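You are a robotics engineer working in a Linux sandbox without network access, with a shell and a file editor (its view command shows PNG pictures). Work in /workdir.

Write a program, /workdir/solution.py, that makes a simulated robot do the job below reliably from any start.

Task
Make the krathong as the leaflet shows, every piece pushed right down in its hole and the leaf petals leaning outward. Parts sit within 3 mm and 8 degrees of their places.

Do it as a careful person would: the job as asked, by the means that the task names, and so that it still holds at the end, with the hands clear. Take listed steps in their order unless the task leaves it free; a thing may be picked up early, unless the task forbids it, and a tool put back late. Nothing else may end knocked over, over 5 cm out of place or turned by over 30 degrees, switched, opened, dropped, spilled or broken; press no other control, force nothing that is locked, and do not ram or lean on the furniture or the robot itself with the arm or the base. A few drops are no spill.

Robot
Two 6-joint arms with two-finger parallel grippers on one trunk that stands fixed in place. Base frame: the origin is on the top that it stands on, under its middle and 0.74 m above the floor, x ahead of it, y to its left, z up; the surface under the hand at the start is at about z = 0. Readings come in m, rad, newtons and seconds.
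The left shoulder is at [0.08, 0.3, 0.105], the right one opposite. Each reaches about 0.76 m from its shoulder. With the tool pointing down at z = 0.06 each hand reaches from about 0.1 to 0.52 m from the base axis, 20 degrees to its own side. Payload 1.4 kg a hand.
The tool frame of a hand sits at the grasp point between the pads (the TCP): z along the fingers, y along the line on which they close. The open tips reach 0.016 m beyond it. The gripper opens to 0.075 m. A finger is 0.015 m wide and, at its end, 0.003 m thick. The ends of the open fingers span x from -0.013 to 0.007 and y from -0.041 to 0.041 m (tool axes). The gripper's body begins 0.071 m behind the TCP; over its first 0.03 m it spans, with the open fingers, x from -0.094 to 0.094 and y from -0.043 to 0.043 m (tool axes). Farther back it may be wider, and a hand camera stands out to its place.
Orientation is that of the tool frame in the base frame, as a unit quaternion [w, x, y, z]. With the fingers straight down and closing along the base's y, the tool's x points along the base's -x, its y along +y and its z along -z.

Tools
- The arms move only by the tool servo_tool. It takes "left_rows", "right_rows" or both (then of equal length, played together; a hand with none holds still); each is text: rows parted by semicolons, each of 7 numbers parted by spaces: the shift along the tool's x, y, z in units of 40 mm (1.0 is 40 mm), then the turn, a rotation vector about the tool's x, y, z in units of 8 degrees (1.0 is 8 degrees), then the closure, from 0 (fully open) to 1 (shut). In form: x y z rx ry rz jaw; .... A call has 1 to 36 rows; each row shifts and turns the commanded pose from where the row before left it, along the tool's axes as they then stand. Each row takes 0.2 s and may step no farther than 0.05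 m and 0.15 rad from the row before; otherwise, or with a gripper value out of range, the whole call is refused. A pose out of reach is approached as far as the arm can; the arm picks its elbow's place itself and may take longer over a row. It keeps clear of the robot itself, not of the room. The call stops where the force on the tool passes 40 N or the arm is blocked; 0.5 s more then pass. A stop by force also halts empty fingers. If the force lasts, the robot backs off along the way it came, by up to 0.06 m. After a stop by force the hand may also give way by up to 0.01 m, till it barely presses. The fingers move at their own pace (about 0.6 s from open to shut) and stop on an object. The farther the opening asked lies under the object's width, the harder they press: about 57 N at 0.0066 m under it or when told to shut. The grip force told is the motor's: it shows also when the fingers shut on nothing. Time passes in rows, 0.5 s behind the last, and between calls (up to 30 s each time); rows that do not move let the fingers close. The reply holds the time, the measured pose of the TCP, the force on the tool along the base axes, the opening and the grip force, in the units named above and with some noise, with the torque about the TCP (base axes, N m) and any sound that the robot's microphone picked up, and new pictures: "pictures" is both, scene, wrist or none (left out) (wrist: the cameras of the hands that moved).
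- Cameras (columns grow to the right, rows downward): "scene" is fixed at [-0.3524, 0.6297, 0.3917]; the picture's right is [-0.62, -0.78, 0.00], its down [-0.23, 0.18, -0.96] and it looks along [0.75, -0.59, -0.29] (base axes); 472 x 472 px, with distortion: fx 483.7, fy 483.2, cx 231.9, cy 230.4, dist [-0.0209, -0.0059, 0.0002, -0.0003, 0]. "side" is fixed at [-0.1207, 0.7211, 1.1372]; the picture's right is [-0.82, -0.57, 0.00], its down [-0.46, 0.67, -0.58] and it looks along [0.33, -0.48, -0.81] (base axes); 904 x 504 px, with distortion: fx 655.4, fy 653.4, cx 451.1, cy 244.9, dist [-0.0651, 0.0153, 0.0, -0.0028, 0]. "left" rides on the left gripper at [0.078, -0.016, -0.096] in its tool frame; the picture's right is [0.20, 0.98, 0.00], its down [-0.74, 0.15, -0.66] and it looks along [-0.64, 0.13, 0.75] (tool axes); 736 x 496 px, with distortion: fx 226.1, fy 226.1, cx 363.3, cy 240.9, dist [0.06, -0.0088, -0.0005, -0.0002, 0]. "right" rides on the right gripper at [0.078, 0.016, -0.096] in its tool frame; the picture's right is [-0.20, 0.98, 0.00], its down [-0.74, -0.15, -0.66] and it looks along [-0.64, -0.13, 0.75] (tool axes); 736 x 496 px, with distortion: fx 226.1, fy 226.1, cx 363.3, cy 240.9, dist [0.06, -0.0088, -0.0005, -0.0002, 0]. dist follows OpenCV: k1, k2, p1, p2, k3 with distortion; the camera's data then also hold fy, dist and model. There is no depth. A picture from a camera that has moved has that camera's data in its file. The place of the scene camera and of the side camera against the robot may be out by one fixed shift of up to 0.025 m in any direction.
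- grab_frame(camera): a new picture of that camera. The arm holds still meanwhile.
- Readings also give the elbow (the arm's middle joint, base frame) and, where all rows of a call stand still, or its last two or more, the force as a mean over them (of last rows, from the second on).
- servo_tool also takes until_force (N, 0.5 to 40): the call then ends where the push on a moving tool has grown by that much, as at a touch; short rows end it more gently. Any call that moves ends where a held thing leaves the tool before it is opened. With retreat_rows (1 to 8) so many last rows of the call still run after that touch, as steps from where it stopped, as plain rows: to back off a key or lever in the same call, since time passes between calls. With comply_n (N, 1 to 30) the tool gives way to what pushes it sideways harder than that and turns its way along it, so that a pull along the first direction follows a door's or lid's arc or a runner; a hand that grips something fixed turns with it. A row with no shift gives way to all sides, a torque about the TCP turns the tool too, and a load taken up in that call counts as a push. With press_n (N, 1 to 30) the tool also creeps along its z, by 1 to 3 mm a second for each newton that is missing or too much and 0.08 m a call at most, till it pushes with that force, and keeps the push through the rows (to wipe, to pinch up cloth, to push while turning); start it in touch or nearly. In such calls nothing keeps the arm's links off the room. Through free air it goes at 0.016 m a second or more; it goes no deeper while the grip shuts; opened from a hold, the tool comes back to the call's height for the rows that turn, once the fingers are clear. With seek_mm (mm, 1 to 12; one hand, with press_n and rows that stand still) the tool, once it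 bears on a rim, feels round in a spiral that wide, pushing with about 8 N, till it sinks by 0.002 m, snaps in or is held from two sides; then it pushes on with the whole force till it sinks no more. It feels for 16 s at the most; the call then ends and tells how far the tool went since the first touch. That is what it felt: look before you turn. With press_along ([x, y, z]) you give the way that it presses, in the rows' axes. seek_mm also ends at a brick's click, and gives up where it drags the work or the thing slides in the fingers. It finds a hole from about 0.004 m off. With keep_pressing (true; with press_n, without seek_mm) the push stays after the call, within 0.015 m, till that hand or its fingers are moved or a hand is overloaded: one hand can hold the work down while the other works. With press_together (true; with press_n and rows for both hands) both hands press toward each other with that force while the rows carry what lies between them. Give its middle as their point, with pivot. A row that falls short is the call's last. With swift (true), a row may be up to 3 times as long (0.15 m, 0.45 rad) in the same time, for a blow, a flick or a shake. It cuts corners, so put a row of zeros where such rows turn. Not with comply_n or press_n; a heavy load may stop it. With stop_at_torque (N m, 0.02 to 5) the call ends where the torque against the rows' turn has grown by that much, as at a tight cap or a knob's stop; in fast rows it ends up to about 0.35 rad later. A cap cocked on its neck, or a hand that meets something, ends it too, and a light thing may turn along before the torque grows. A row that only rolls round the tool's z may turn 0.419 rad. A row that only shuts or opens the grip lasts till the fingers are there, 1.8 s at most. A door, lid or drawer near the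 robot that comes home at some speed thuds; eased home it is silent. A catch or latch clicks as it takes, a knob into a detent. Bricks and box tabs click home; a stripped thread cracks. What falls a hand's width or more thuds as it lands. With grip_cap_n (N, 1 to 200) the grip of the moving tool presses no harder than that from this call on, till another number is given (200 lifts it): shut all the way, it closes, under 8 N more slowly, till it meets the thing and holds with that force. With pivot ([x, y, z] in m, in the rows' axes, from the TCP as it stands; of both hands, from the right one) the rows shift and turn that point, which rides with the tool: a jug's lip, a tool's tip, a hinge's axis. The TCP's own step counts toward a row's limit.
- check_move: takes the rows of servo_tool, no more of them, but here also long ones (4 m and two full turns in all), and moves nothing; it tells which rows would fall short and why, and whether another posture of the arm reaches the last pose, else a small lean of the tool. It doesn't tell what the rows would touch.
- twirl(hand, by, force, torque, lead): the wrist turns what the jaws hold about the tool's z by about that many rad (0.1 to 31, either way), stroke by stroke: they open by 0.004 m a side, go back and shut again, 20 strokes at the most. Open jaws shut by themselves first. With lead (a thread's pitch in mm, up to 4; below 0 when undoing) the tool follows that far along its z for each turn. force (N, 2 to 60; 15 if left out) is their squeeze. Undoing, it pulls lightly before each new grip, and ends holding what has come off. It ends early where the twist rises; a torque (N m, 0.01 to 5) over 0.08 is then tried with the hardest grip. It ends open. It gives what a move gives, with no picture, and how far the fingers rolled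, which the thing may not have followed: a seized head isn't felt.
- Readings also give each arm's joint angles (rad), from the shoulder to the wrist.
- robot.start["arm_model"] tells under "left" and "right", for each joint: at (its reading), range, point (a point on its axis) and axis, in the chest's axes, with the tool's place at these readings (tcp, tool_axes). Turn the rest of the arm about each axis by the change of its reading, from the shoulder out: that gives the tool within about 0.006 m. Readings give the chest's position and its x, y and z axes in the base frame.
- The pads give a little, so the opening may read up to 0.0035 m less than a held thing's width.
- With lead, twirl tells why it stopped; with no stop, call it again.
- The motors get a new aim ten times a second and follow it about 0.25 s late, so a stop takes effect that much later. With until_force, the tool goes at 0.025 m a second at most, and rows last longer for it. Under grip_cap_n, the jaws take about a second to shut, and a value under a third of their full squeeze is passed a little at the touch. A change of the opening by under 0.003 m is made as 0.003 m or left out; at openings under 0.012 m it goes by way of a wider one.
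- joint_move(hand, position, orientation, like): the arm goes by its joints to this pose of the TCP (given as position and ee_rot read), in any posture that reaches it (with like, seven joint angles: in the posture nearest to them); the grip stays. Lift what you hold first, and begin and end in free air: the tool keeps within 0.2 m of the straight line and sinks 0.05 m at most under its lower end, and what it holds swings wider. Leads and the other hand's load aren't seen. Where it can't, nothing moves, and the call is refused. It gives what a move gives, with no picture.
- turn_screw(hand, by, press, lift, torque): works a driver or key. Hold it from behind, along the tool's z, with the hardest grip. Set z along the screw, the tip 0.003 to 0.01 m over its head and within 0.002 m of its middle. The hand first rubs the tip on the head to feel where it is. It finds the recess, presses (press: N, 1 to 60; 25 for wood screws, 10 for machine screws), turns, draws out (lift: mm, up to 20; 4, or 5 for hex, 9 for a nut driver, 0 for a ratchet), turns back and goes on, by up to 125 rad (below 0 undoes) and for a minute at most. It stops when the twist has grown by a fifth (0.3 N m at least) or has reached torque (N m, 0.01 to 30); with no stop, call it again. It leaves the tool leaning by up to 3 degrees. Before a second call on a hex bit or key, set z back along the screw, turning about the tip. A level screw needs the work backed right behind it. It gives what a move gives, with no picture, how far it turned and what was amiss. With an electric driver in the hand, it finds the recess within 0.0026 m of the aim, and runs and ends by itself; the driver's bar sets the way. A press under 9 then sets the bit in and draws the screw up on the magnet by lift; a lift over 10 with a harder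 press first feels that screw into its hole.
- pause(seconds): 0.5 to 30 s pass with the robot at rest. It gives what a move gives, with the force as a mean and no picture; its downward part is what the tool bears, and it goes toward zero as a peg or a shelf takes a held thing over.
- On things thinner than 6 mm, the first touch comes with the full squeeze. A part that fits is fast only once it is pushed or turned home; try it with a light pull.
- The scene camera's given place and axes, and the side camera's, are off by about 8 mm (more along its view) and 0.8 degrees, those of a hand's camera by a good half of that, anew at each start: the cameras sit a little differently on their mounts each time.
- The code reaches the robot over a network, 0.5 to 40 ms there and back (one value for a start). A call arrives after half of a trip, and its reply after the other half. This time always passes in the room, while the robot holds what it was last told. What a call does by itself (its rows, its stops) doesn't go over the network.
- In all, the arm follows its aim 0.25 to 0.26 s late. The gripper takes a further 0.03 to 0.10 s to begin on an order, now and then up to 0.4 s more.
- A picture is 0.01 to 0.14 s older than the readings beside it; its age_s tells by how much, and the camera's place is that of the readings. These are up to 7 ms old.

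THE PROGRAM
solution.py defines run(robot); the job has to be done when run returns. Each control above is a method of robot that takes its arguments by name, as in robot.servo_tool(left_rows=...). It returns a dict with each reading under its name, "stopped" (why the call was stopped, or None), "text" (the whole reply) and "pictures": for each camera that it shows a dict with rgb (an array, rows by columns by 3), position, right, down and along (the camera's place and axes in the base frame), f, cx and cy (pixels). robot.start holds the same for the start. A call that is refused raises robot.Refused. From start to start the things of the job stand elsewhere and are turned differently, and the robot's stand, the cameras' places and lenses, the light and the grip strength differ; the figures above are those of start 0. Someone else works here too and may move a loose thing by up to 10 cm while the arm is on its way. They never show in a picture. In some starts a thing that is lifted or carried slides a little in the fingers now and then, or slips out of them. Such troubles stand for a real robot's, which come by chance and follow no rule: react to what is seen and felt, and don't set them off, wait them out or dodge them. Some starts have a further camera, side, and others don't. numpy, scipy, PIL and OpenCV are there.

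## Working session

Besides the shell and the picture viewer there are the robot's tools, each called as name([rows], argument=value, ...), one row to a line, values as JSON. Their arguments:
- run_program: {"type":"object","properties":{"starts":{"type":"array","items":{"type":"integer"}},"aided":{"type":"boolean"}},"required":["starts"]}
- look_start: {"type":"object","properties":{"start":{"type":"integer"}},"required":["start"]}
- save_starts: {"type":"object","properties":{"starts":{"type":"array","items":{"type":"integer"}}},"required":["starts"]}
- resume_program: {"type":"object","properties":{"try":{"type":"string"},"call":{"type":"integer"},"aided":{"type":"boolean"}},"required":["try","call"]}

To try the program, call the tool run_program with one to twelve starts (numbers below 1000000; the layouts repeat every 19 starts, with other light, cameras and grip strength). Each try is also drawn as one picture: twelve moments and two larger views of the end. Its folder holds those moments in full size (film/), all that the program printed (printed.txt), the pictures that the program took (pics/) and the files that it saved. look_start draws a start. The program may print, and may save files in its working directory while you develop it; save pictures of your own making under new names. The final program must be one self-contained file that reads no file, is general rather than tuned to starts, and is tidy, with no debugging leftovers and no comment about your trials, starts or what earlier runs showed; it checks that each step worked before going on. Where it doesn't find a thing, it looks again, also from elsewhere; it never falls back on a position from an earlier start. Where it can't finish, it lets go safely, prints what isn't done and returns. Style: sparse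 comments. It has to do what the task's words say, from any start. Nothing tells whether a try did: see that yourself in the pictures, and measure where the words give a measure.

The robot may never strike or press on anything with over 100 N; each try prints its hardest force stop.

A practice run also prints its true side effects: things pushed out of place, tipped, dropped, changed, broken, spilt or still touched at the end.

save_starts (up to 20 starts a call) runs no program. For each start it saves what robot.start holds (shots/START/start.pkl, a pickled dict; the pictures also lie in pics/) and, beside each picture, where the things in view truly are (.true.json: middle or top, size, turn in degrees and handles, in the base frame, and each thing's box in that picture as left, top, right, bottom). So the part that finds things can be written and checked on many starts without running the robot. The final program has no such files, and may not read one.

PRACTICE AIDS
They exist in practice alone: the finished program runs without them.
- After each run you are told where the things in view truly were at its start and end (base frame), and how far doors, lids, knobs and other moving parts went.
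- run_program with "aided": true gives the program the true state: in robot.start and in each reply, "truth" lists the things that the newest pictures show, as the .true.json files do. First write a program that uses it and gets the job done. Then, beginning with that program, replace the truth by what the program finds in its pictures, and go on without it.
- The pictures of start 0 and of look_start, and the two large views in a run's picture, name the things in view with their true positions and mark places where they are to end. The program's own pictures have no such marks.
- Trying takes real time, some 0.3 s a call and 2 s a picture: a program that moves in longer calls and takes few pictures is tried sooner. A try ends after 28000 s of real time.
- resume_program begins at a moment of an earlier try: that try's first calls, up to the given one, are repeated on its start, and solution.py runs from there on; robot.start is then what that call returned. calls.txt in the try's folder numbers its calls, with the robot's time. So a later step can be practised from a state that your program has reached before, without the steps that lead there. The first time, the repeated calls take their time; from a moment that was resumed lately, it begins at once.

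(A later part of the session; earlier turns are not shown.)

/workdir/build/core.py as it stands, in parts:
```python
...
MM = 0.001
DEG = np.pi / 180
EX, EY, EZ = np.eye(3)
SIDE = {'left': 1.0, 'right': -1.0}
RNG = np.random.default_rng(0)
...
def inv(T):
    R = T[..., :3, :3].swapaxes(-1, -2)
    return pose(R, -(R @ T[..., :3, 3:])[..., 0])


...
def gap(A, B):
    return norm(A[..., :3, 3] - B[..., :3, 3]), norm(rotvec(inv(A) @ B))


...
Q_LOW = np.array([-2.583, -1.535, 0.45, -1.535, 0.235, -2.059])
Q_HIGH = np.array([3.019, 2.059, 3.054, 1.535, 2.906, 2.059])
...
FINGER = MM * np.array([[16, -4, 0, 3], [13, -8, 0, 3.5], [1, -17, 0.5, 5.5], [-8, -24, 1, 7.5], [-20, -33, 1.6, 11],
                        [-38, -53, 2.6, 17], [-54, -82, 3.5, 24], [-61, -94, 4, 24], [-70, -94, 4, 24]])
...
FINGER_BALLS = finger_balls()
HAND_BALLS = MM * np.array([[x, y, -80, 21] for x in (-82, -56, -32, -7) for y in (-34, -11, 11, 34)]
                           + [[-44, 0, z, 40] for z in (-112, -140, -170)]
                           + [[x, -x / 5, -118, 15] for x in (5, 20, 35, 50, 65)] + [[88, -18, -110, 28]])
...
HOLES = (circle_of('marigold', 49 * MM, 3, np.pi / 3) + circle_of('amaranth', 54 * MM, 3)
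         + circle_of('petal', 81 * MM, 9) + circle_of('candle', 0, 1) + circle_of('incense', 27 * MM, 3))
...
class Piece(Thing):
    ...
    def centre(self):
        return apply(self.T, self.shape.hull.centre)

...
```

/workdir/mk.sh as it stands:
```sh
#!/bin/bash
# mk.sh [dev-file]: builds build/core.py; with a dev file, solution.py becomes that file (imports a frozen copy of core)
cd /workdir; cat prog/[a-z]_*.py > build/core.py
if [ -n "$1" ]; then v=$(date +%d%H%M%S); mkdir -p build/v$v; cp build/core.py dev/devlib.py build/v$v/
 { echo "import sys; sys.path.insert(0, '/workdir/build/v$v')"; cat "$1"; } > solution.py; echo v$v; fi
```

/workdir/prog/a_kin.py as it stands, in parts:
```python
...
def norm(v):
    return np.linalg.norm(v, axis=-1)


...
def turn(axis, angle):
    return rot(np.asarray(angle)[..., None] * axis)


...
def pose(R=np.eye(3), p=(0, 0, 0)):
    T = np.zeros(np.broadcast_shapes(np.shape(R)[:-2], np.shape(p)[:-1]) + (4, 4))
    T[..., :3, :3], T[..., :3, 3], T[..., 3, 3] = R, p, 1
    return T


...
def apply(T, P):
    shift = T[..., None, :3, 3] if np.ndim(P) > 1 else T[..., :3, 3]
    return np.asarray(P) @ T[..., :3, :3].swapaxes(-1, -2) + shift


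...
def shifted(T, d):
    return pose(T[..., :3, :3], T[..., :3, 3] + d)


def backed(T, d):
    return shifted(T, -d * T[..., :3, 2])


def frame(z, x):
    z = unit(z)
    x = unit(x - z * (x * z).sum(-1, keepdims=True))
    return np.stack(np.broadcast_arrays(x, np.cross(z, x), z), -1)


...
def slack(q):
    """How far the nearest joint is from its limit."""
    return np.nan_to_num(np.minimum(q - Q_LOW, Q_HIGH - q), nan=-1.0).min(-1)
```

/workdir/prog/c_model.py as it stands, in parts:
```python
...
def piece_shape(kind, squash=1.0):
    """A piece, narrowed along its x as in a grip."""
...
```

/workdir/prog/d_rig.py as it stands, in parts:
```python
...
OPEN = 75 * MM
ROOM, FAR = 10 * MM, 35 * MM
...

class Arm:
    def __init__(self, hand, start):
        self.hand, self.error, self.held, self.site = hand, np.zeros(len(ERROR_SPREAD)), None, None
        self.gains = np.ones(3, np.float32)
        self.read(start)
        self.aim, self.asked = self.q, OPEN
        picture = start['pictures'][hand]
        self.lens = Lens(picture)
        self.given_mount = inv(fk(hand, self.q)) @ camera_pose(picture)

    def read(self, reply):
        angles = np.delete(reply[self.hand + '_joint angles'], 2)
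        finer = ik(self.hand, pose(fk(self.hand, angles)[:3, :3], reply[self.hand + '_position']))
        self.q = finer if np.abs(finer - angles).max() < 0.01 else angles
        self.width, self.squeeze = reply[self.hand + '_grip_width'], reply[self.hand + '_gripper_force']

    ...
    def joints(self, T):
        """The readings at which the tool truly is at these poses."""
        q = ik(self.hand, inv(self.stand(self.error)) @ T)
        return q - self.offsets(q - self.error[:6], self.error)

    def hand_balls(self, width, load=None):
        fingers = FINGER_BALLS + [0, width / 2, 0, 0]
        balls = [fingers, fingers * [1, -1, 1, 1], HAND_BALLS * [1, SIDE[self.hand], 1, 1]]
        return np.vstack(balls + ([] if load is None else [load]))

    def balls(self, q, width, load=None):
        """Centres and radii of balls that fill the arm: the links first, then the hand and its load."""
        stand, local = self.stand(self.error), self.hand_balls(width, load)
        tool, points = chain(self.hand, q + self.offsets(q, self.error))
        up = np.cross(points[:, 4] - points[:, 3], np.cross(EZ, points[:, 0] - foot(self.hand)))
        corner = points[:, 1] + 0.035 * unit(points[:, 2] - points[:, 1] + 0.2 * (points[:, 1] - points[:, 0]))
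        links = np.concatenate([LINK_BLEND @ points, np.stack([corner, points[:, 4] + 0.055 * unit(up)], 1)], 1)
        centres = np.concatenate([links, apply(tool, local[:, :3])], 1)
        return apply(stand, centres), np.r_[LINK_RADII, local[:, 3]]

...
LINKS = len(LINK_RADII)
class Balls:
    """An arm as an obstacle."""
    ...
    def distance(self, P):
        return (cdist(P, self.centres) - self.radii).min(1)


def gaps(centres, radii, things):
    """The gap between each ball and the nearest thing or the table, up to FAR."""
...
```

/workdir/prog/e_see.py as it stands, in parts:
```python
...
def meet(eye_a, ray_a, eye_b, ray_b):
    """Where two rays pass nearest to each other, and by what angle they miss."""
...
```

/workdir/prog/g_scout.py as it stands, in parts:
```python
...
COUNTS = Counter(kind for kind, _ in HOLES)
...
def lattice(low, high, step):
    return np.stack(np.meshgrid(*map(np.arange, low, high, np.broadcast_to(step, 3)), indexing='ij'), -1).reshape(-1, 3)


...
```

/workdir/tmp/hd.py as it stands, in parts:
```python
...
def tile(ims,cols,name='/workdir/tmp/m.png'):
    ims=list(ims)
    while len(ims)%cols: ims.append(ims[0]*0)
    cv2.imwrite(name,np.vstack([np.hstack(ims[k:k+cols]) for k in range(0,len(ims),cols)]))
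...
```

View /workdir/tmp/m.png

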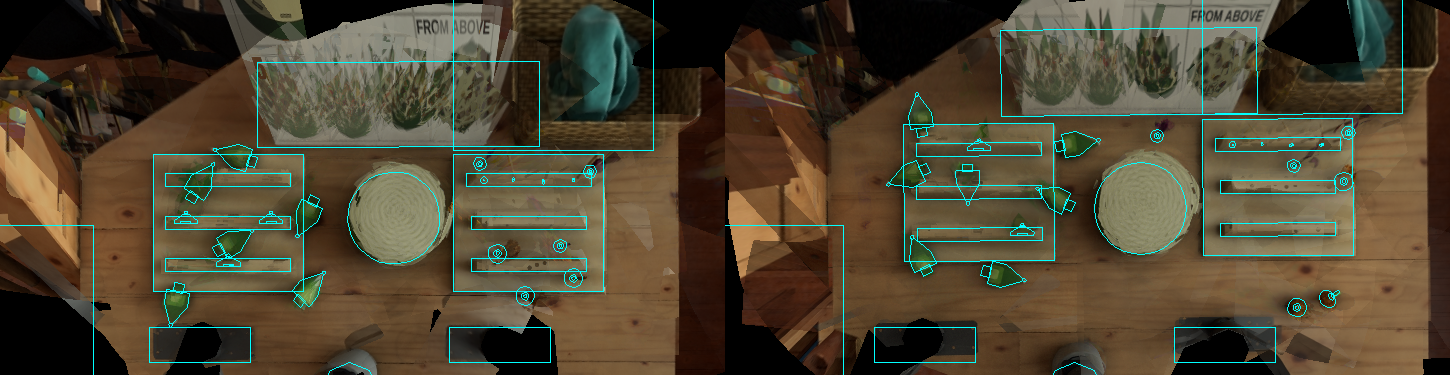

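run_program(starts=[6,8,9,11,12,17,18])

```text
start 6: the program ran to its end; ended at 252 s after 84 calls; force stops 0; side effects: none; picture: runs/021_start6/film.png
truly, at the start (base frame, m): krathong base middle [0.357, 0.042, 0.02], turned -88.0 degrees; marigold flower middle [0.402, -0.391, 0.032], turned -142.0 degrees; marigold flower middle [0.195, -0.242, 0.023], turned 2.0 degrees; marigold flower middle [0.195, -0.335, 0.023], turned -112.0 degrees; globe amaranth flower middle [0.447, -0.094, 0.022], turned 131.0 degrees; globe amaranth flower middle [0.317, -0.247, 0.031], turned 127.0 degrees; globe amaranth flower middle [0.411, -0.335, 0.031], turned 176.0 degrees; folded leaf petal middle [0.204, 0.421, 0.011], turned 113.0 degrees; folded leaf petal middle [0.207, 0.329, 0.012], turned 81.0 degrees; folded leaf petal middle [0.24, 0.212, 0.024], turned -81.0 degrees; folded leaf petal middle [0.362, 0.43, 0.056], turned -90.0 degrees; folded leaf petal middle [0.362, 0.345, 0.056], turned -90.0 degrees; folded leaf petal middle [0.353, 0.2, 0.023], turned -17.0 degrees; folded leaf petal middle [0.509, 0.488, 0.009], turned -36.0 degrees; folded leaf petal middle [0.481, 0.313, 0.016], turned -12.0 degrees; folded leaf petal middle [0.404, 0.155, 0.025], turned 139.0 degrees
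truly, at the end (base frame, m): krathong base middle [0.357, 0.042, 0.02], turned -88.0 degrees; marigold flower middle [0.402, -0.391, 0.032], turned -142.0 degrees; marigold flower middle [0.195, -0.242, 0.023], turned 2.0 degrees; marigold flower middle [0.195, -0.335, 0.023], turned -112.0 degrees; globe amaranth flower middle [0.447, -0.094, 0.022], turned 131.0 degrees; globe amaranth flower middle [0.317, -0.247, 0.031], turned 127.0 degrees; globe amaranth flower middle [0.411, -0.335, 0.031], turned 176.0 degrees; folded leaf petal middle [0.204, 0.421, 0.011], turned 113.0 degrees; folded leaf petal middle [0.207, 0.329, 0.012], turned 81.0 degrees; folded leaf petal middle [0.24, 0.212, 0.024], turned -81.0 degrees; folded leaf petal middle [0.362, 0.43, 0.056], turned -90.0 degrees; folded leaf petal middle [0.362, 0.345, 0.056], turned -90.0 degrees; folded leaf petal middle [0.353, 0.2, 0.023], turned -17.0 degrees; folded leaf petal middle [0.509, 0.488, 0.009], turned -36.0 degrees; folded leaf petal middle [0.481, 0.313, 0.016], turned -12.0 degrees; folded leaf petal middle [0.404, 0.155, 0.025], turned 139.0 degrees
30 30 missing [np.int64(0), np.int64(0), np.int64(0), np.int64(0), np.int64(0)] 19 calls 84 309 s

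start 8: the program ran to its end; ended at 305 s after 135 calls; force stops 0; side effects: none; picture: runs/021_start8/film.png
truly, at the start (base frame, m): krathong base middle [0.309, -0.119, 0.02], turned 84.0 degrees; marigold flower middle [0.4, -0.366, 0.027], turned -91.0 degrees; marigold flower middle [0.173, -0.435, 0.023], turned -43.0 degrees; marigold flower middle [0.235, -0.449, 0.032], turned -97.0 degrees; globe amaranth flower middle [0.375, -0.28, 0.031], turned 35.0 degrees; globe amaranth flower middle [0.399, -0.424, 0.031], turned 171.0 degrees; globe amaranth flower middle [0.35, -0.652, 0.01], turned -53.0 degrees; folded leaf petal middle [0.219, 0.297, 0.016], turned -13.0 degrees; folded leaf petal middle [0.233, 0.249, 0.013], turned -12.0 degrees; folded leaf petal middle [0.277, 0.11, 0.056], turned -90.0 degrees; folded leaf petal middle [0.341, 0.357, 0.009], turned -58.0 degrees; folded leaf petal middle [0.362, 0.195, 0.056], turned -90.0 degrees; folded leaf petal middle [0.366, 0.038, 0.014], turned 77.0 degrees; folded leaf petal middle [0.416, 0.29, 0.029], turned -92.0 degrees; folded leaf petal middle [0.502, 0.151, 0.013], turned -7.0 degrees; folded leaf petal middle [0.437, 0.11, 0.033], turned -93.0 degrees
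truly, at the end (base frame, m): krathong base middle [0.309, -0.119, 0.02], turned 84.0 degrees; marigold flower middle [0.4, -0.366, 0.027], turned -91.0 degrees; marigold flower middle [0.173, -0.435, 0.023], turned -43.0 degrees; marigold flower middle [0.235, -0.449, 0.032], turned -97.0 degrees; globe amaranth flower middle [0.375, -0.28, 0.031], turned 35.0 degrees; globe amaranth flower middle [0.399, -0.424, 0.031], turned 171.0 degrees; globe amaranth flower middle [0.35, -0.652, 0.01], turned -53.0 degrees; folded leaf petal middle [0.219, 0.297, 0.016], turned -13.0 degrees; folded leaf petal middle [0.233, 0.249, 0.013], turned -12.0 degrees; folded leaf petal middle [0.277, 0.11, 0.056], turned -90.0 degrees; folded leaf petal middle [0.341, 0.357, 0.009], turned -58.0 degrees; folded leaf petal middle [0.362, 0.195, 0.056], turned -90.0 degrees; folded leaf petal middle [0.366, 0.038, 0.014], turned 77.0 degrees; folded leaf petal middle [0.416, 0.29, 0.029], turned -92.0 degrees; folded leaf petal middle [0.502, 0.151, 0.013], turned -7.0 degrees; folded leaf petal middle [0.437, 0.11, 0.033], turned -93.0 degrees
30 30 missing [np.int64(0), np.int64(0), np.int64(0), np.int64(0), np.int64(0)] 19 calls 135 372 s

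start 9: the program ran to its end; ended at 264 s after 80 calls; force stops 0; side effects: none; picture: runs/021_start9/film.png
truly, at the start (base frame, m): krathong base middle [0.355, -0.105, 0.02], turned -90.0 degrees; marigold flower middle [0.283, -0.277, 0.032], turned 169.0 degrees; marigold flower middle [0.27, -0.405, 0.035], turned -90.0 degrees; marigold flower middle [0.195, -0.472, 0.023], turned 48.0 degrees; globe amaranth flower middle [0.43, -0.242, 0.022], turned 45.0 degrees; globe amaranth flower middle [0.328, -0.533, 0.031], turned -89.0 degrees; globe amaranth flower middle [0.299, -0.338, 0.031], turned -83.0 degrees; folded leaf petal middle [0.221, 0.318, 0.016], turned -3.0 degrees; folded leaf petal middle [0.277, 0.195, 0.056], turned -90.0 degrees; folded leaf petal middle [0.277, 0.11, 0.056], turned -90.0 degrees; folded leaf petal middle [0.347, 0.32, 0.056], turned -131.0 degrees; folded leaf petal middle [0.362, 0.195, 0.056], turned -90.0 degrees; folded leaf petal middle [0.362, 0.11, 0.056], turned -90.0 degrees; folded leaf petal middle [0.438, 0.291, 0.033], turned -115.0 degrees; folded leaf petal middle [0.503, 0.201, 0.013], turned -146.0 degrees; folded leaf petal middle [0.384, 0.039, 0.014], turned 154.0 degrees
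truly, at the end (base frame, m): krathong base middle [0.355, -0.105, 0.02], turned -90.0 degrees; marigold flower middle [0.283, -0.277, 0.032], turned 169.0 degrees; marigold flower middle [0.27, -0.405, 0.035], turned -90.0 degrees; marigold flower middle [0.195, -0.472, 0.023], turned 48.0 degrees; globe amaranth flower middle [0.43, -0.242, 0.022], turned 45.0 degrees; globe amaranth flower middle [0.328, -0.533, 0.031], turned -89.0 degrees; globe amaranth flower middle [0.299, -0.338, 0.031], turned -83.0 degrees; folded leaf petal middle [0.221, 0.318, 0.016], turned -3.0 degrees; folded leaf petal middle [0.277, 0.195, 0.056], turned -90.0 degrees; folded leaf petal middle [0.277, 0.11, 0.056], turned -90.0 degrees; folded leaf petal middle [0.347, 0.32, 0.056], turned -131.0 degrees; folded leaf petal middle [0.362, 0.195, 0.056], turned -90.0 degrees; folded leaf petal middle [0.362, 0.11, 0.056], turned -90.0 degrees; folded leaf petal middle [0.438, 0.291, 0.033], turned -115.0 degrees; folded leaf petal middle [0.503, 0.201, 0.013], turned -146.0 degrees; folded leaf petal middle [0.384, 0.039, 0.014], turned 154.0 degrees
30 30 missing [np.int64(0), np.int64(0), np.int64(0), np.int64(0), np.int64(0)] 19 calls 80 317 s

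start 11: the program ran to its end; ended at 227 s after 74 calls; force stops 0; side effects: none; picture: runs/021_start11/film.png
truly, at the start (base frame, m): krathong base middle [0.276, -0.087, 0.02], turned 83.0 degrees; marigold flower middle [0.242, -0.51, 0.023], turned -111.0 degrees; marigold flower middle [0.152, -0.399, 0.023], turned 144.0 degrees; marigold flower middle [0.221, -0.434, 0.035], turned -90.0 degrees; globe amaranth flower middle [0.333, -0.265, 0.031], turned -59.0 degrees; globe amaranth flower middle [0.269, -0.325, 0.022], turned 104.0 degrees; globe amaranth flower middle [0.283, -0.294, 0.031], turned -70.0 degrees; folded leaf petal middle [0.184, 0.249, 0.013], turned -179.0 degrees; folded leaf petal middle [0.134, 0.244, 0.004], turned -3.0 degrees; folded leaf petal middle [0.182, 0.063, 0.004], turned 111.0 degrees; folded leaf petal middle [0.312, 0.33, 0.056], turned -90.0 degrees; folded leaf petal middle [0.312, 0.245, 0.056], turned -90.0 degrees; folded leaf petal middle [0.368, 0.075, 0.004], turned -82.0 degrees; folded leaf petal middle [0.431, 0.354, 0.013], turned -180.0 degrees; folded leaf petal middle [0.375, 0.236, 0.032], turned -90.0 degrees; folded leaf petal middle [0.397, 0.16, 0.056], turned -90.0 degrees
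truly, at the end (base frame, m): krathong base middle [0.276, -0.087, 0.02], turned 83.0 degrees; marigold flower middle [0.242, -0.51, 0.023], turned -111.0 degrees; marigold flower middle [0.152, -0.399, 0.023], turned 144.0 degrees; marigold flower middle [0.221, -0.434, 0.035], turned -90.0 degrees; globe amaranth flower middle [0.333, -0.265, 0.031], turned -59.0 degrees; globe amaranth flower middle [0.269, -0.325, 0.022], turned 104.0 degrees; globe amaranth flower middle [0.283, -0.294, 0.031], turned -70.0 degrees; folded leaf petal middle [0.184, 0.249, 0.013], turned -179.0 degrees; folded leaf petal middle [0.134, 0.244, 0.004], turned -3.0 degrees; folded leaf petal middle [0.182, 0.063, 0.004], turned 111.0 degrees; folded leaf petal middle [0.312, 0.33, 0.056], turned -90.0 degrees; folded leaf petal middle [0.312, 0.245, 0.056], turned -90.0 degrees; folded leaf petal middle [0.368, 0.075, 0.004], turned -82.0 degrees; folded leaf petal middle [0.431, 0.354, 0.013], turned -180.0 degrees; folded leaf petal middle [0.375, 0.236, 0.032], turned -90.0 degrees; folded leaf petal middle [0.397, 0.16, 0.056], turned -90.0 degrees
30 30 missing [np.int64(0), np.int64(0), np.int64(0), np.int64(0), np.int64(0)] 19 calls 74 272 s

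start 12: the program ran to its end; ended at 260 s after 104 calls; force stops 0; side effects: none; picture: runs/021_start12/film.png
truly, at the start (base frame, m): krathong base middle [0.302, -0.022, 0.02], turned 92.0 degrees; marigold flower middle [0.403, -0.387, 0.027], turned 97.0 degrees; marigold flower middle [0.27, -0.305, 0.035], turned -90.0 degrees; marigold flower middle [0.222, -0.382, 0.032], turned 174.0 degrees; globe amaranth flower middle [0.476, -0.137, 0.022], turned 151.0 degrees; globe amaranth flower middle [0.384, -0.231, 0.031], turned 1.0 degrees; globe amaranth flower middle [0.271, -0.559, 0.01], turned -6.0 degrees; folded leaf petal middle [0.226, 0.401, 0.013], turned -45.0 degrees; folded leaf petal middle [0.234, 0.306, 0.016], turned 165.0 degrees; folded leaf petal middle [0.207, 0.22, 0.013], turned 154.0 degrees; folded leaf petal middle [0.362, 0.38, 0.056], turned -90.0 degrees; folded leaf petal middle [0.362, 0.295, 0.056], turned -90.0 degrees; folded leaf petal middle [0.393, 0.137, 0.014], turned -119.0 degrees; folded leaf petal middle [0.429, 0.451, 0.014], turned 67.0 degrees; folded leaf petal middle [0.503, 0.285, 0.013], turned 35.0 degrees; folded leaf petal middle [0.447, 0.21, 0.056], turned -90.0 degrees
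truly, at the end (base frame, m): krathong base middle [0.302, -0.022, 0.02], turned 92.0 degrees; marigold flower middle [0.403, -0.387, 0.027], turned 97.0 degrees; marigold flower middle [0.27, -0.305, 0.035], turned -90.0 degrees; marigold flower middle [0.222, -0.382, 0.032], turned 174.0 degrees; globe amaranth flower middle [0.476, -0.137, 0.022], turned 151.0 degrees; globe amaranth flower middle [0.384, -0.231, 0.031], turned 1.0 degrees; globe amaranth flower middle [0.271, -0.559, 0.01], turned -6.0 degrees; folded leaf petal middle [0.226, 0.401, 0.013], turned -45.0 degrees; folded leaf petal middle [0.234, 0.306, 0.016], turned 165.0 degrees; folded leaf petal middle [0.207, 0.22, 0.013], turned 154.0 degrees; folded leaf petal middle [0.362, 0.38, 0.056], turned -90.0 degrees; folded leaf petal middle [0.362, 0.295, 0.056], turned -90.0 degrees; folded leaf petal middle [0.393, 0.137, 0.014], turned -119.0 degrees; folded leaf petal middle [0.429, 0.451, 0.014], turned 67.0 degrees; folded leaf petal middle [0.503, 0.285, 0.013], turned 35.0 degrees; folded leaf petal middle [0.447, 0.21, 0.056], turned -90.0 degrees
31 31 missing [np.int64(0), np.int64(0), np.int64(0), np.int64(0), np.int64(0)] 19 calls 104 333 s

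start 17: the program ran to its end; ended at 291 s after 102 calls; force stops 0; side effects: none; picture: runs/021_start17/film.png
truly, at the start (base frame, m): krathong base middle [0.277, 0.036, 0.02], turned -94.0 degrees; marigold flower middle [0.243, -0.114, 0.032], turned -157.0 degrees; marigold flower middle [0.138, -0.241, 0.023], turned -173.0 degrees; marigold flower middle [0.154, -0.333, 0.023], turned -41.0 degrees; globe amaranth flower middle [0.416, -0.016, 0.01], turned 135.0 degrees; globe amaranth flower middle [0.288, -0.4, 0.031], turned 143.0 degrees; globe amaranth flower middle [0.411, -0.386, 0.031], turned -1.0 degrees; folded leaf petal middle [0.191, 0.418, 0.024], turned -103.0 degrees; folded leaf petal middle [0.227, 0.345, 0.056], turned -90.0 degrees; folded leaf petal middle [0.182, 0.273, 0.021], turned -74.0 degrees; folded leaf petal middle [0.335, 0.419, 0.026], turned -90.0 degrees; folded leaf petal middle [0.35, 0.342, 0.016], turned 0.0 degrees; folded leaf petal middle [0.251, 0.155, 0.004], turned 132.0 degrees; folded leaf petal middle [0.37, 0.499, 0.018], turned 24.0 degrees; folded leaf petal middle [0.449, 0.331, 0.014], turned 162.0 degrees; folded leaf petal middle [0.398, 0.261, 0.056], turned -89.0 degrees
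truly, at the end (base frame, m): krathong base middle [0.277, 0.036, 0.02], turned -94.0 degrees; marigold flower middle [0.243, -0.114, 0.032], turned -157.0 degrees; marigold flower middle [0.138, -0.241, 0.023], turned -173.0 degrees; marigold flower middle [0.154, -0.333, 0.023], turned -41.0 degrees; globe amaranth flower middle [0.416, -0.016, 0.01], turned 135.0 degrees; globe amaranth flower middle [0.288, -0.4, 0.031], turned 143.0 degrees; globe amaranth flower middle [0.411, -0.386, 0.031], turned -1.0 degrees; folded leaf petal middle [0.191, 0.418, 0.024], turned -103.0 degrees; folded leaf petal middle [0.227, 0.345, 0.056], turned -90.0 degrees; folded leaf petal middle [0.182, 0.273, 0.021], turned -74.0 degrees; folded leaf petal middle [0.335, 0.419, 0.026], turned -90.0 degrees; folded leaf petal middle [0.35, 0.342, 0.016], turned 0.0 degrees; folded leaf petal middle [0.251, 0.155, 0.004], turned 132.0 degrees; folded leaf petal middle [0.37, 0.499, 0.018], turned 24.0 degrees; folded leaf petal middle [0.449, 0.331, 0.014], turned 162.0 degrees; folded leaf petal middle [0.398, 0.261, 0.056], turned -89.0 degrees
36 36 missing [np.int64(0), np.int64(0), np.int64(0), np.int64(0), np.int64(0)] 19 calls 102 362 s

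start 18: the program ran to its end; ended at 243 s after 81 calls; force stops 0; side effects: none; picture: runs/021_start18/film.png
truly, at the start (base frame, m): krathong base middle [0.312, -0.06, 0.02], turned -89.0 degrees; marigold flower middle [0.287, -0.475, 0.032], turned -43.0 degrees; marigold flower middle [0.199, -0.365, 0.032], turned -80.0 degrees; marigold flower middle [0.221, -0.434, 0.035], turned -90.0 degrees; globe amaranth flower middle [0.321, -0.19, 0.022], turned -75.0 degrees; globe amaranth flower middle [0.265, -0.199, 0.022], turned 106.0 degrees; globe amaranth flower middle [0.337, -0.402, 0.031], turned 54.0 degrees; folded leaf petal middle [0.141, 0.309, 0.004], turned -169.0 degrees; folded leaf petal middle [0.155, 0.242, 0.013], turned -156.0 degrees; folded leaf petal middle [0.151, 0.082, 0.006], turned -180.0 degrees; folded leaf petal middle [0.337, 0.338, 0.016], turned -162.0 degrees; folded leaf petal middle [0.309, 0.249, 0.056], turned -89.0 degrees; folded leaf petal middle [0.269, 0.094, 0.014], turned -125.0 degrees; folded leaf petal middle [0.445, 0.314, 0.014], turned -122.0 degrees; folded leaf petal middle [0.452, 0.242, 0.012], turned -121.0 degrees; folded leaf petal middle [0.362, 0.107, 0.013], turned 13.0 degrees
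truly, at the end (base frame, m): krathong base middle [0.312, -0.06, 0.02], turned -89.0 degrees; marigold flower middle [0.287, -0.475, 0.032], turned -43.0 degrees; marigold flower middle [0.199, -0.365, 0.032], turned -80.0 degrees; marigold flower middle [0.221, -0.434, 0.035], turned -90.0 degrees; globe amaranth flower middle [0.321, -0.19, 0.022], turned -75.0 degrees; globe amaranth flower middle [0.265, -0.199, 0.022], turned 106.0 degrees; globe amaranth flower middle [0.337, -0.402, 0.031], turned 54.0 degrees; folded leaf petal middle [0.141, 0.309, 0.004], turned -169.0 degrees; folded leaf petal middle [0.155, 0.242, 0.013], turned -156.0 degrees; folded leaf petal middle [0.151, 0.082, 0.006], turned -180.0 degrees; folded leaf petal middle [0.337, 0.338, 0.016], turned -162.0 degrees; folded leaf petal middle [0.309, 0.249, 0.056], turned -89.0 degrees; folded leaf petal middle [0.269, 0.094, 0.014], turned -125.0 degrees; folded leaf petal middle [0.445, 0.314, 0.014], turned -122.0 degrees; folded leaf petal middle [0.452, 0.242, 0.012], turned -121.0 degrees; folded leaf petal middle [0.362, 0.107, 0.013], turned 13.0 degrees
30 30 missing [np.int64(0), np.int64(0), np.int64(0), np.int64(0), np.int64(0)] 19 calls 81 291 s
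```

```bash
cd /workdir
cat > prog/h_plan.py <<'E'


# ---------------------------------------------------------------- ways to hold a piece

class Grip:
    """A part that is taken by its sides: points on it, how far the tips pass them, its width and the opening asked."""

    def __init__(self, part, places, depths, width, tight=0.0, cap=200):
        self.part, self.places, self.depths = part, MM * np.array([(0, y, z) for y, z in places]), MM * np.array(depths)
        self.width, self.tight, self.cap = width * MM, tight * MM, cap
        self.wide = max(self.width + 7 * MM, 16 * MM)


# The first grip of a kind is the one to set it with. The second is for handing it over.
# Leaves and blossoms are soft: the jaws stop a little under their width.
GRIPS = {'petal': [Grip(1, [(1.2, 12), (2.2, 19)], (3, 6, 11), 46.5, 41), Grip(0, [(0, -9), (0, -12)], (1.5, 3, 6), 20, 17.5)],
         'marigold': [Grip(2, [(0, 15)], (6, 10), 36, 31.5), Grip(0, [(0, -9), (0, -12)], (4, 8), 6.2, cap=6)],
         'amaranth': [Grip(2, [(0, 14)], (5, 9), 25, 21), Grip(0, [(0, -9), (0, -12)], (4, 8), 5.1, cap=6)],
         'candle': [Grip(0, [(0, 42), (0, 60)], (5, 9), 12.8, cap=15)],
         'incense': [Grip(1, [(0, 60), (0, 78), (0, 96)], (2, 8), 3.6, cap=15)]}
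PAD = np.array([-0.5 * MM, 0, FINGER[0, 0]])
HOVER, DEPTH = 40 * MM, 17 * MM
HANDOVER = 2.0


def hand_gap(balls, T, shape):
    """The gap between a hand at each of these poses and a shape."""
    P = apply(T, balls[:, :3])
    return (shape.distance(P.reshape(-1, 3)).reshape(P.shape[:2]) - balls[:, 3]).min(1)


@functools.lru_cache(None)
def grasps(kind, site):
    """Tool poses in the piece's frame that close along its x, and what speaks against each."""
    grip, shape = GRIPS[kind][site], piece_shape(kind)
    leans = np.arange(-180, 180, 7.5) if kind == 'petal' else np.arange(0, 181, 10.0)
    leans = leans[np.abs(leans) < (115 if site == 0 else 181)] * DEG
    place, depth, face, lean = np.meshgrid(range(len(grip.places)), grip.depths, (1, -1), leans, indexing='ij')
    place, depth, face, lean = grip.places[place.ravel()], depth.ravel(), face.ravel(), lean.ravel()
    R = turn(EX, lean) @ frame(-EZ, face[:, None] * EY)
    G = pose(R, place - (R @ (PAD - depth[:, None] * EZ)[..., None])[..., 0])
    free = hand_gap(hand_balls('left', grip.wide), G, shape)
    for solid in shape.solids[grip.part + 1:] if site else ():
        free = np.minimum(free, hand_gap(hand_balls('left', grip.width), G, solid))
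    cost = 0.6 * np.exp(-depth / (3 * MM)) + 2 * np.exp(-free / (1.2 * MM)) + 0.3 * np.abs(place[:, 2]) / 0.04 * (len(GRIPS[kind]) < 2)
    if site:
        cost += 100 * (np.abs(place[:, 2]) - np.abs(grip.places[0, 2]))
    return G[free > 1.8 * MM], cost[free > 1.8 * MM]


def spins(kind, slight=(0,)):
    """Turns about a piece's axis that leave it the same, or nearly so, and their costs."""
    angles = np.array(slight if kind == 'petal' else range(0, 360, 15)) * DEG
    return pose(turn(EZ, angles)), 12 * angles ** 2 * (kind == 'petal')


@functools.lru_cache(None)
def piece_balls(kind):
    balls = []
    for solid in piece_shape(kind).solids:
        P = lattice(solid.points.min(0), solid.points.max(0), MM)
        inside = -solid.distance(P)
        while (inside > 0).any():
            k = inside.argmax()
            balls.append([*P[k], inside[k] + MM])
            inside[norm(P - P[k]) < inside[k] + 6 * MM] = 0
    return np.array(balls)


def load_of(kind, T):
    balls = piece_balls(kind)
    return np.c_[apply(T, balls[:, :3]), balls[:, 3]]


# The farther a part of the hand is from its tips, the more room it wants.
MARGINS = np.minimum(0.06 * norm(hand_balls('left', 0)[:, :3] - PAD), 5 * MM)


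def crowding(room):
    return np.where(room.min(-1) < -MM, np.inf, np.log1p(0.1 * np.exp(-room.clip(-MM) / (2.5 * MM)).sum(-1)))


def strain(q):
    return np.exp(-slack(q) / 0.08)


class Planner(Scout):
    """Chooses grasps, holes, and places where the hands meet."""

    def __init__(self, robot):
        super().__init__(robot)
        self.failed = []

    def load(self, arm):
        return load_of(arm.held.kind, arm.held.node.T) if arm.held else None

    def free_holes(self, kind):
        return [k for k, (name, _) in enumerate(HOLES) if name == kind and k not in self.seated]

    def hole(self, k):
        return self.base.T @ HOLES[k][1]

    def rate(self, arm, T, width, things, rise=None):
        """What it costs to stand at these tool poses, to come and go along the fingers, and to rise so far."""
        shape, T = T.shape[:-2], T.reshape(-1, 4, 4)
        k, cost = np.arange(len(T)), np.zeros(len(T))
        stands = [(T, 0.02, 1), (backed(T, 0.012), -0.02, 0.3), (backed(T, HOVER), -0.14, 0.3)]
        if rise is not None:
            stands.append((shifted(T, rise), 0.01, 0.3))
        for poses, least, _ in stands:
            k = k[slack(arm.joints(poses[k])) > least] if len(k) else k
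        for poses, least, weight in stands:
            if len(k):
                q = arm.joints(poses[k])
                room = self.room(arm, q.clip(Q_LOW, Q_HIGH), width, things, each=True) - MARGINS
                cost[k] += weight * crowding(room) + 0.5 * strain(q) * (least > 0)
                k = k[np.isfinite(cost[k])]
        for old in self.failed if len(k) else ():
            far, wide = gap(T[k], old)
            cost[k] += 1.5 * np.exp(-far / 0.03 - wide / 0.4)
        return np.where(np.isin(np.arange(len(T)), k), cost, np.inf).reshape(shape)

    def rate_setting(self, arm, kind, G):
        """The cost of setting a piece held in each of these ways, for each free hole and each turn about its axis."""
        holes = np.array([self.hole(k) for k in self.free_holes(kind)])
        T = holes[:, None] @ spins(kind)[0] @ G[:, None, None]
        cost = self.rate(arm, T, GRIPS[kind][0].wide, self.obstacles(), (DEPTH + 12 * MM) * EZ)
        return cost + 0.8 * (1 + G[:, 2, 2, None, None])

    def outlook(self, kind):
        """For each arm, the cost of setting with each grasp, and the least cost for each hole."""
        G, cost = grasps(kind, 0)
        tables = {arm: self.rate_setting(arm, kind, G).min(2) + 0.5 * cost[:, None] for arm in self.arms}
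        return {arm: SimpleNamespace(grasps=table.min(1), holes=table.min(0)) for arm, table in tables.items()}

    def onward(self, arm, kind, site, outlook):
        """What is still to pay once this arm has the piece, for each grasp of the site."""
        own, other = outlook[arm].grasps, outlook[self.other(arm)].grasps
        if site:
            return np.full(len(grasps(kind, site)[0]), min(HANDOVER + other.min(), 5 * HANDOVER))
        return np.minimum(own, min(2 * HANDOVER + own.min() if len(GRIPS[kind]) > 1 else np.inf, 4 * HANDOVER))

    def plan_pick(self, piece, outlook):
        """The cheapest way to take the piece: cost, arm, site, and the piece's turn and grasp."""
        others = self.obstacles(piece)
        turns, turn_cost = spins(piece.kind, (0, -8, 8, -18, 18))
        lifted = load_of(piece.kind, shifted(piece.T, 8 * MM * EZ))
        covered = gaps(lifted[:, :3], lifted[:, 3], [thing for thing in self.loose if thing is not piece]).min() < -MM
        best = SimpleNamespace(cost=np.inf)
        for arm, (site, grip) in itertools.product(self.arms, enumerate(GRIPS[piece.kind])):
            G, cost = grasps(piece.kind, site)
            cost = cost + self.onward(arm, piece.kind, site, outlook) + 3 * covered + 3 * (not piece.sure)
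            k = np.flatnonzero(cost < best.cost)
            if len(k):
                rise = (DEPTH + 3 * MM) * piece.T[:3, 2] if self.in_rack(piece) else None
                cost = self.rate(arm, piece.T @ turns[:, None] @ G[k], grip.wide, others, rise) + cost[k] + turn_cost[:, None]
                i, j = np.unravel_index(cost.argmin(), cost.shape)
                if cost[i, j] < best.cost:
                    best = SimpleNamespace(cost=cost[i, j], piece=piece, arm=arm, site=site, spin=turns[i], G=G[k[j]])
        return best

    def in_rack(self, piece):
        tip = apply(piece.T, -8 * MM * EZ)
        return piece.T[2, 2] > 0.9 and any(rack.distance(tip[None])[0] < -2 * MM for rack in self.racks)

    def plan_handover(self, giver, outlook):
        """A grasp for the other hand, and postures for both in which the piece changes hands."""
        kind, site, taker = giver.held.kind, 1 - giver.site, self.other(giver)
        given, taken = GRIPS[kind][giver.site], GRIPS[kind][site]
        turns = spins(kind)[0][::2]
        G, cost = grasps(kind, site)
        cost = np.tile(cost + self.onward(taker, kind, site, outlook), len(turns))
        G, held = (turns[:, None] @ G).reshape(-1, 4, 4), inv(giver.held.node.T)
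        theirs = hand_balls(taker.hand, taken.wide)
        for width in (given.width, given.wide):
            ours = hand_balls(giver.hand, width)
            ours = Balls(apply(held, ours[:, :3]), ours[:, 3])
            for back in (0, 0.015):
                k = np.flatnonzero(np.isfinite(cost))
                P = apply(backed(G[k], back), theirs[:, :3])
                room = ours.distance(P.reshape(-1, 3)).reshape(P.shape[:2]) - theirs[:, 3] - 1.5 * MARGINS - 3 * MM
                cost[k] += 0.5 * crowding(room)
        count = 6000
        places = pose(Rotation.random(count, random_state=RNG).as_matrix(),
                      RNG.uniform((0.17, -0.22, 0.1), (0.45, 0.22, 0.24), (count, 3)))
        price = 6 * places[:, 2, 3] + (norm((places - self.base.T)[:, :2, 3]) < 0.12)
        for back in (0, HOVER):
            price += strain(giver.joints(places @ backed(held, back)) ) ** 0.5
        places, price = places[price < 3.5], price[price < 3.5]
        obstacles = self.obstacles()
        for k in np.argsort(cost)[:40]:
            if not np.isfinite(cost[k]):
                break
            total = price + sum(strain(taker.joints(places @ backed(G[k], back))) ** 0.5 for back in (0, HOVER))
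            for n in np.argsort(total)[:12]:
                ours, theirs = (arm.joints(np.array([backed(places[n] @ T, back) for back in (0, HOVER)]))
                                for arm, T in ((giver, held), (taker, G[k])))
                if (min(slack(ours).min(), slack(theirs).min()) > 0.08
                        and self.room(giver, ours, given.wide, obstacles, self.load(giver)).min() > 2 * ROOM
                        and self.room(taker, theirs, taken.wide, obstacles).min() > 2 * ROOM
                        and self.apart(giver, ours[0], taker, theirs[0]) > 2.5 * ROOM):
                    return SimpleNamespace(site=site, G=G[k], giver=ours[0], taker=theirs[1], cost=cost[k])
        return None

    def apart(self, arm, q, other, other_q):
        """The gap between either arm's links and the other arm."""
        (a, ra), (b, rb) = arm.balls(q[None], OPEN), other.balls(other_q[None], OPEN)
        between = cdist(a[0], b[0]) - ra[:, None] - rb
        return min(between[:LINKS].min(), between[:, :LINKS].min())
E
python - <<'E'
s=open('/workdir/prog/d_rig.py').read()
i=s.index("    def hand_balls");j=s.index("    def balls(")
s=s[:i]+s[j:]
s=s.replace("self.hand_balls(width, load)","hand_balls(self.hand, width, load)")
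s=s.replace('''class Arm:
''','''def hand_balls(hand, width, load=None):
    fingers = FINGER_BALLS + [0, width / 2, 0, 0]
    balls = [fingers, fingers * [1, -1, 1, 1], HAND_BALLS * [1, SIDE[hand], 1, 1]]
    return np.vstack(balls + ([] if load is None else [load]))


class Arm:
''')
open('/workdir/prog/d_rig.py','w').write(s)
E
cat > tmp/t22.py <<'E'
from hd import *
def lean(G): return round(np.degrees(np.arctan2(G[1,2],-G[2,2])))
if __name__=='__main__':
 for n in map(int,sys.argv[1:]):
  S=load(n,Planner,False);t0=time.time();line=''
  for kind in COUNTS:
    O=S.outlook(kind)
    if kind=='petal': line+='\n   holes L%s R%s\n   '%tuple(O[a].holes.round(1) for a in S.arms)
    for p in [p for p in S.loose if p.kind==kind]:
      b=S.plan_pick(p,O);line+=' %s(%d)'%(kind[0],np.degrees(np.arccos(p.T[2,2].clip(-1,1))))+('%s%d:%d=%.1f'%(b.arm.hand[0].upper(),b.site,lean(b.G),b.cost) if b.cost<99 else 'NONE%s'%p.centre[:2].round(2))
    S.loose=[p for p in S.loose if p.kind!=kind]
    if kind!='petal' or 1:
      for k in S.free_holes(kind): S.seated[k]=Piece(kind,S.hole(k))
  print(n,'%.0fs'%(time.time()-t0),line,flush=True)
E
./mk.sh; export OMP_NUM_THREADS=1 OPENBLAS_NUM_THREADS=1; cd tmp; python -c "
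from hd import *
print(len(hand_balls('left',0)),{k:[len(grasps(k,s)[0]) for s in range(len(g))]+[len(piece_balls(k))] for k,g in GRIPS.items()})"; python t22.py 4 16 6 8 > o1.txt 2>&1 & python t22.py 9 11 12 17 18 > o2.txt 2>&1; wait; cat o1.txt o2.txt
```

```text
161 {'petal': [372, 270, 37], 'marigold': [48, 66, 22], 'amaranth': [48, 44, 5], 'candle': [96, 13], 'incense': [144, 15]}
4 5s  m(2)R0:0=0.5 m(0)R0:10=0.5 m(1)R0:0=0.4 a(1)R0:0=0.4 a(1)NONE[ 0.42 -0.26] a(1)R0:20=0.6
   holes L[0.2 0.4 0.1 0.1 0.1 0.2 0.2 0.2 0.2] R[0.1 0.1 0.1 0.1 0.1 0.1 0.1 0.1 0.1]
    p(0)L0:-7=0.4 p(0)L0:-7=0.4 p(0)L0:-7=0.4 p(70)R1:90=3.3 p(77)NONE[0.27 0.23] p(118)L1:-135=2.4 p(106)L1:-128=2.9 p(76)L1:90=3.1 p(85)NONE[0.14 0.35] c(0)R0:0=0.8 i(1)R0:20=0.9 i(2)R0:20=0.8 i(1)R0:20=0.9
16 4s  m(56)R0:40=0.7 m(1)R0:10=0.4 m(179)R1:180=2.4 a(1)R0:10=0.5 a(0)R0:10=0.6 a(1)R0:30=0.8
   holes L[0.3 1.3 0.7 0.1 0.1 0.2 inf 0.5 0.3] R[0.1 0.1 0.1 0.1 0.2 0.1 0.1 0.1 0.2]
    p(0)R0:22=0.4 p(1)L0:38=0.5 p(54)L0:38=1.1 p(79)L0:-60=1.5 p(79)L1:90=3.5 p(106)L1:-112=2.9 p(51)L0:22=1.6 p(86)L1:112=2.9 p(77)L0:90=4.7 c(0)R0:30=0.8 i(2)R0:20=0.9 i(1)R0:20=0.9 i(1)R0:30=0.9
6 5s  m(1)R0:10=0.5 m(1)R0:10=0.5 m(1)R0:20=0.5 a(0)R0:0=0.5 a(0)R0:10=0.5 a(1)R0:40=0.7
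   holes L[0.1 0.2 0.1 0.1 0.1 0.1 0.2 0.1 0.1] R[0.2 0.2 0.2 0.3 0.2 0.1 0.1 0.2 0.4]
    p(0)L0:0=0.3 p(1)L0:0=0.3 p(51)L0:38=0.6 p(52)L0:38=0.6 p(95)L1:-90=3.4 p(92)NONE[0.2  0.34] p(107)L1:-128=2.6 p(84)L1:112=2.8 p(48)L0:22=0.6 c(0)R0:30=0.8 i(2)R0:20=0.9 i(1)R0:20=0.9 i(1)R0:30=0.9
8 5s  m(1)R0:0=0.4 m(1)R0:0=0.4 m(94)R1:130=2.7 a(0)R0:0=0.4 a(1)R0:20=0.5 a(70)R0:40=0.8
   holes L[0.2 0.1 0.1 0.2 inf 0.3 0.3 0.3 0.4] R[0.1 0.1 0.1 0.1 0.1 0.1 0.1 0.1 0.1]
    p(0)R0:15=0.4 p(0)L0:-7=0.5 p(110)L1:-135=2.5 p(77)L1:90=3.0 p(107)L1:-98=2.7 p(77)R1:112=3.2 p(105)L1:-128=3.8 p(86)L1:112=2.9 p(55)L0:90=4.3 c(0)R0:10=0.8 i(2)R0:20=0.8 i(2)R0:20=0.9 i(1)R0:20=0.9
9 5s  m(1)R0:0=0.5 m(1)R0:0=0.4 m(1)R0:0=0.4 a(1)R0:0=0.4 a(1)R0:0=0.4 a(1)R0:0=0.4
   holes L[0.4 inf 0.2 0.1 0.2 inf 0.5 0.4 0.3] R[0.1 0.1 0.1 0.1 0.1 0.1 0.1 0.1 0.1]
    p(0)R0:15=0.3 p(0)L0:38=0.5 p(0)R0:22=0.4 p(1)L0:38=0.6 p(107)L1:-90=2.6 p(92)L1:-60=3.6 p(77)L1:98=2.9 p(95)NONE[0.5  0.21] p(4)L0:-15=0.8 c(0)R0:10=0.7 i(2)R0:20=0.9 i(1)R0:20=0.8 i(1)R0:20=0.9
11 5s  m(0)R0:0=0.5 m(2)R0:0=0.4 m(0)R0:0=0.4 a(0)R0:10=0.5 a(1)R0:20=0.5 a(91)R0:80=4.8
   holes L[0.1 0.1 0.1 0.1 0.2 0.2 0.2 0.2 0.2] R[0.1 0.1 0.1 0.1 0.1 0.1 0.1 0.1 0.1]
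    p(0)L0:0=0.3 p(0)L0:0=0.3 p(0)L0:0=0.3 p(79)L1:112=3.3 p(79)NONE[0.17 0.25] p(50)L0:38=1.0 p(77)R1:112=3.2 p(77)L1:60=4.0 p(77)L1:90=3.1 c(0)R0:10=0.7 i(1)R0:10=0.8 i(2)R0:10=0.8 i(1)R0:10=0.8
12 4s  m(0)R0:10=0.5 m(0)R0:10=0.4 m(94)R1:130=2.7 a(0)R0:0=0.7 a(0)R0:30=0.6 a(70)R0:40=0.8
   holes L[0.2 0.2 0.2 0.1 0.1 0.1 0.1 0.2 0.2] R[0.1 0.2 0.2 0.1 0.2 0.2 0.1 0.1 0.1]
    p(0)L0:0=0.3 p(0)L0:0=0.3 p(0)L0:22=0.4 p(96)R1:-112=2.8 p(95)R1:-120=2.8 p(76)L1:90=3.4 p(107)L1:-128=2.5 p(115)L1:-150=2.5 p(97)L1:-120=2.9 c(1)R0:10=0.8 i(1)R0:20=0.8 i(2)R0:20=0.8 i(1)R0:30=0.9
17 5s  m(1)L0:0=0.4 m(0)R0:10=0.5 m(1)R0:10=0.5 a(68)R0:40=0.9 a(1)R0:0=0.4 a(1)R0:20=0.8
   holes L[0.1 0.1 0.1 0.1 0.1 0.1 0.1 0.1 0.1] R[0.2 0.2 0.2 0.2 0.2 0.1 0.1 0.1 0.2]
    p(0)L0:-30=0.6 p(0)L0:0=0.3 p(77)L0:90=4.8 p(53)R0:90=4.9 p(50)L1:75=3.3 p(107)L1:-120=2.8 p(80)L0:-53=1.4 p(110)L1:-98=3.1 p(79)L0:-60=1.4 c(0)R0:10=0.8 i(2)R0:20=0.9 i(2)R0:20=0.9 i(2)R0:20=0.9
18 5s  m(0)R0:10=0.5 m(0)R0:0=0.5 m(2)R0:0=0.4 a(1)R0:10=0.4 a(1)R0:0=0.4 a(1)R0:10=0.6
   holes L[0.2 0.2 0.1 0.1 0.1 0.2 0.2 0.2 0.2] R[0.1 0.1 0.1 0.1 0.1 0.1 0.1 0.1 0.1]
    p(0)L0:22=0.4 p(94)R1:-112=3.0 p(81)R1:75=3.5 p(112)R1:-135=2.5 p(106)L1:-112=2.9 p(78)NONE[0.14 0.31] p(95)L1:-60=3.4 p(92)L1:-90=3.1 p(77)L1:68=2.8 c(0)R0:0=0.8 i(1)R0:20=0.8 i(2)R0:20=0.8 i(3)R0:20=0.8
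```

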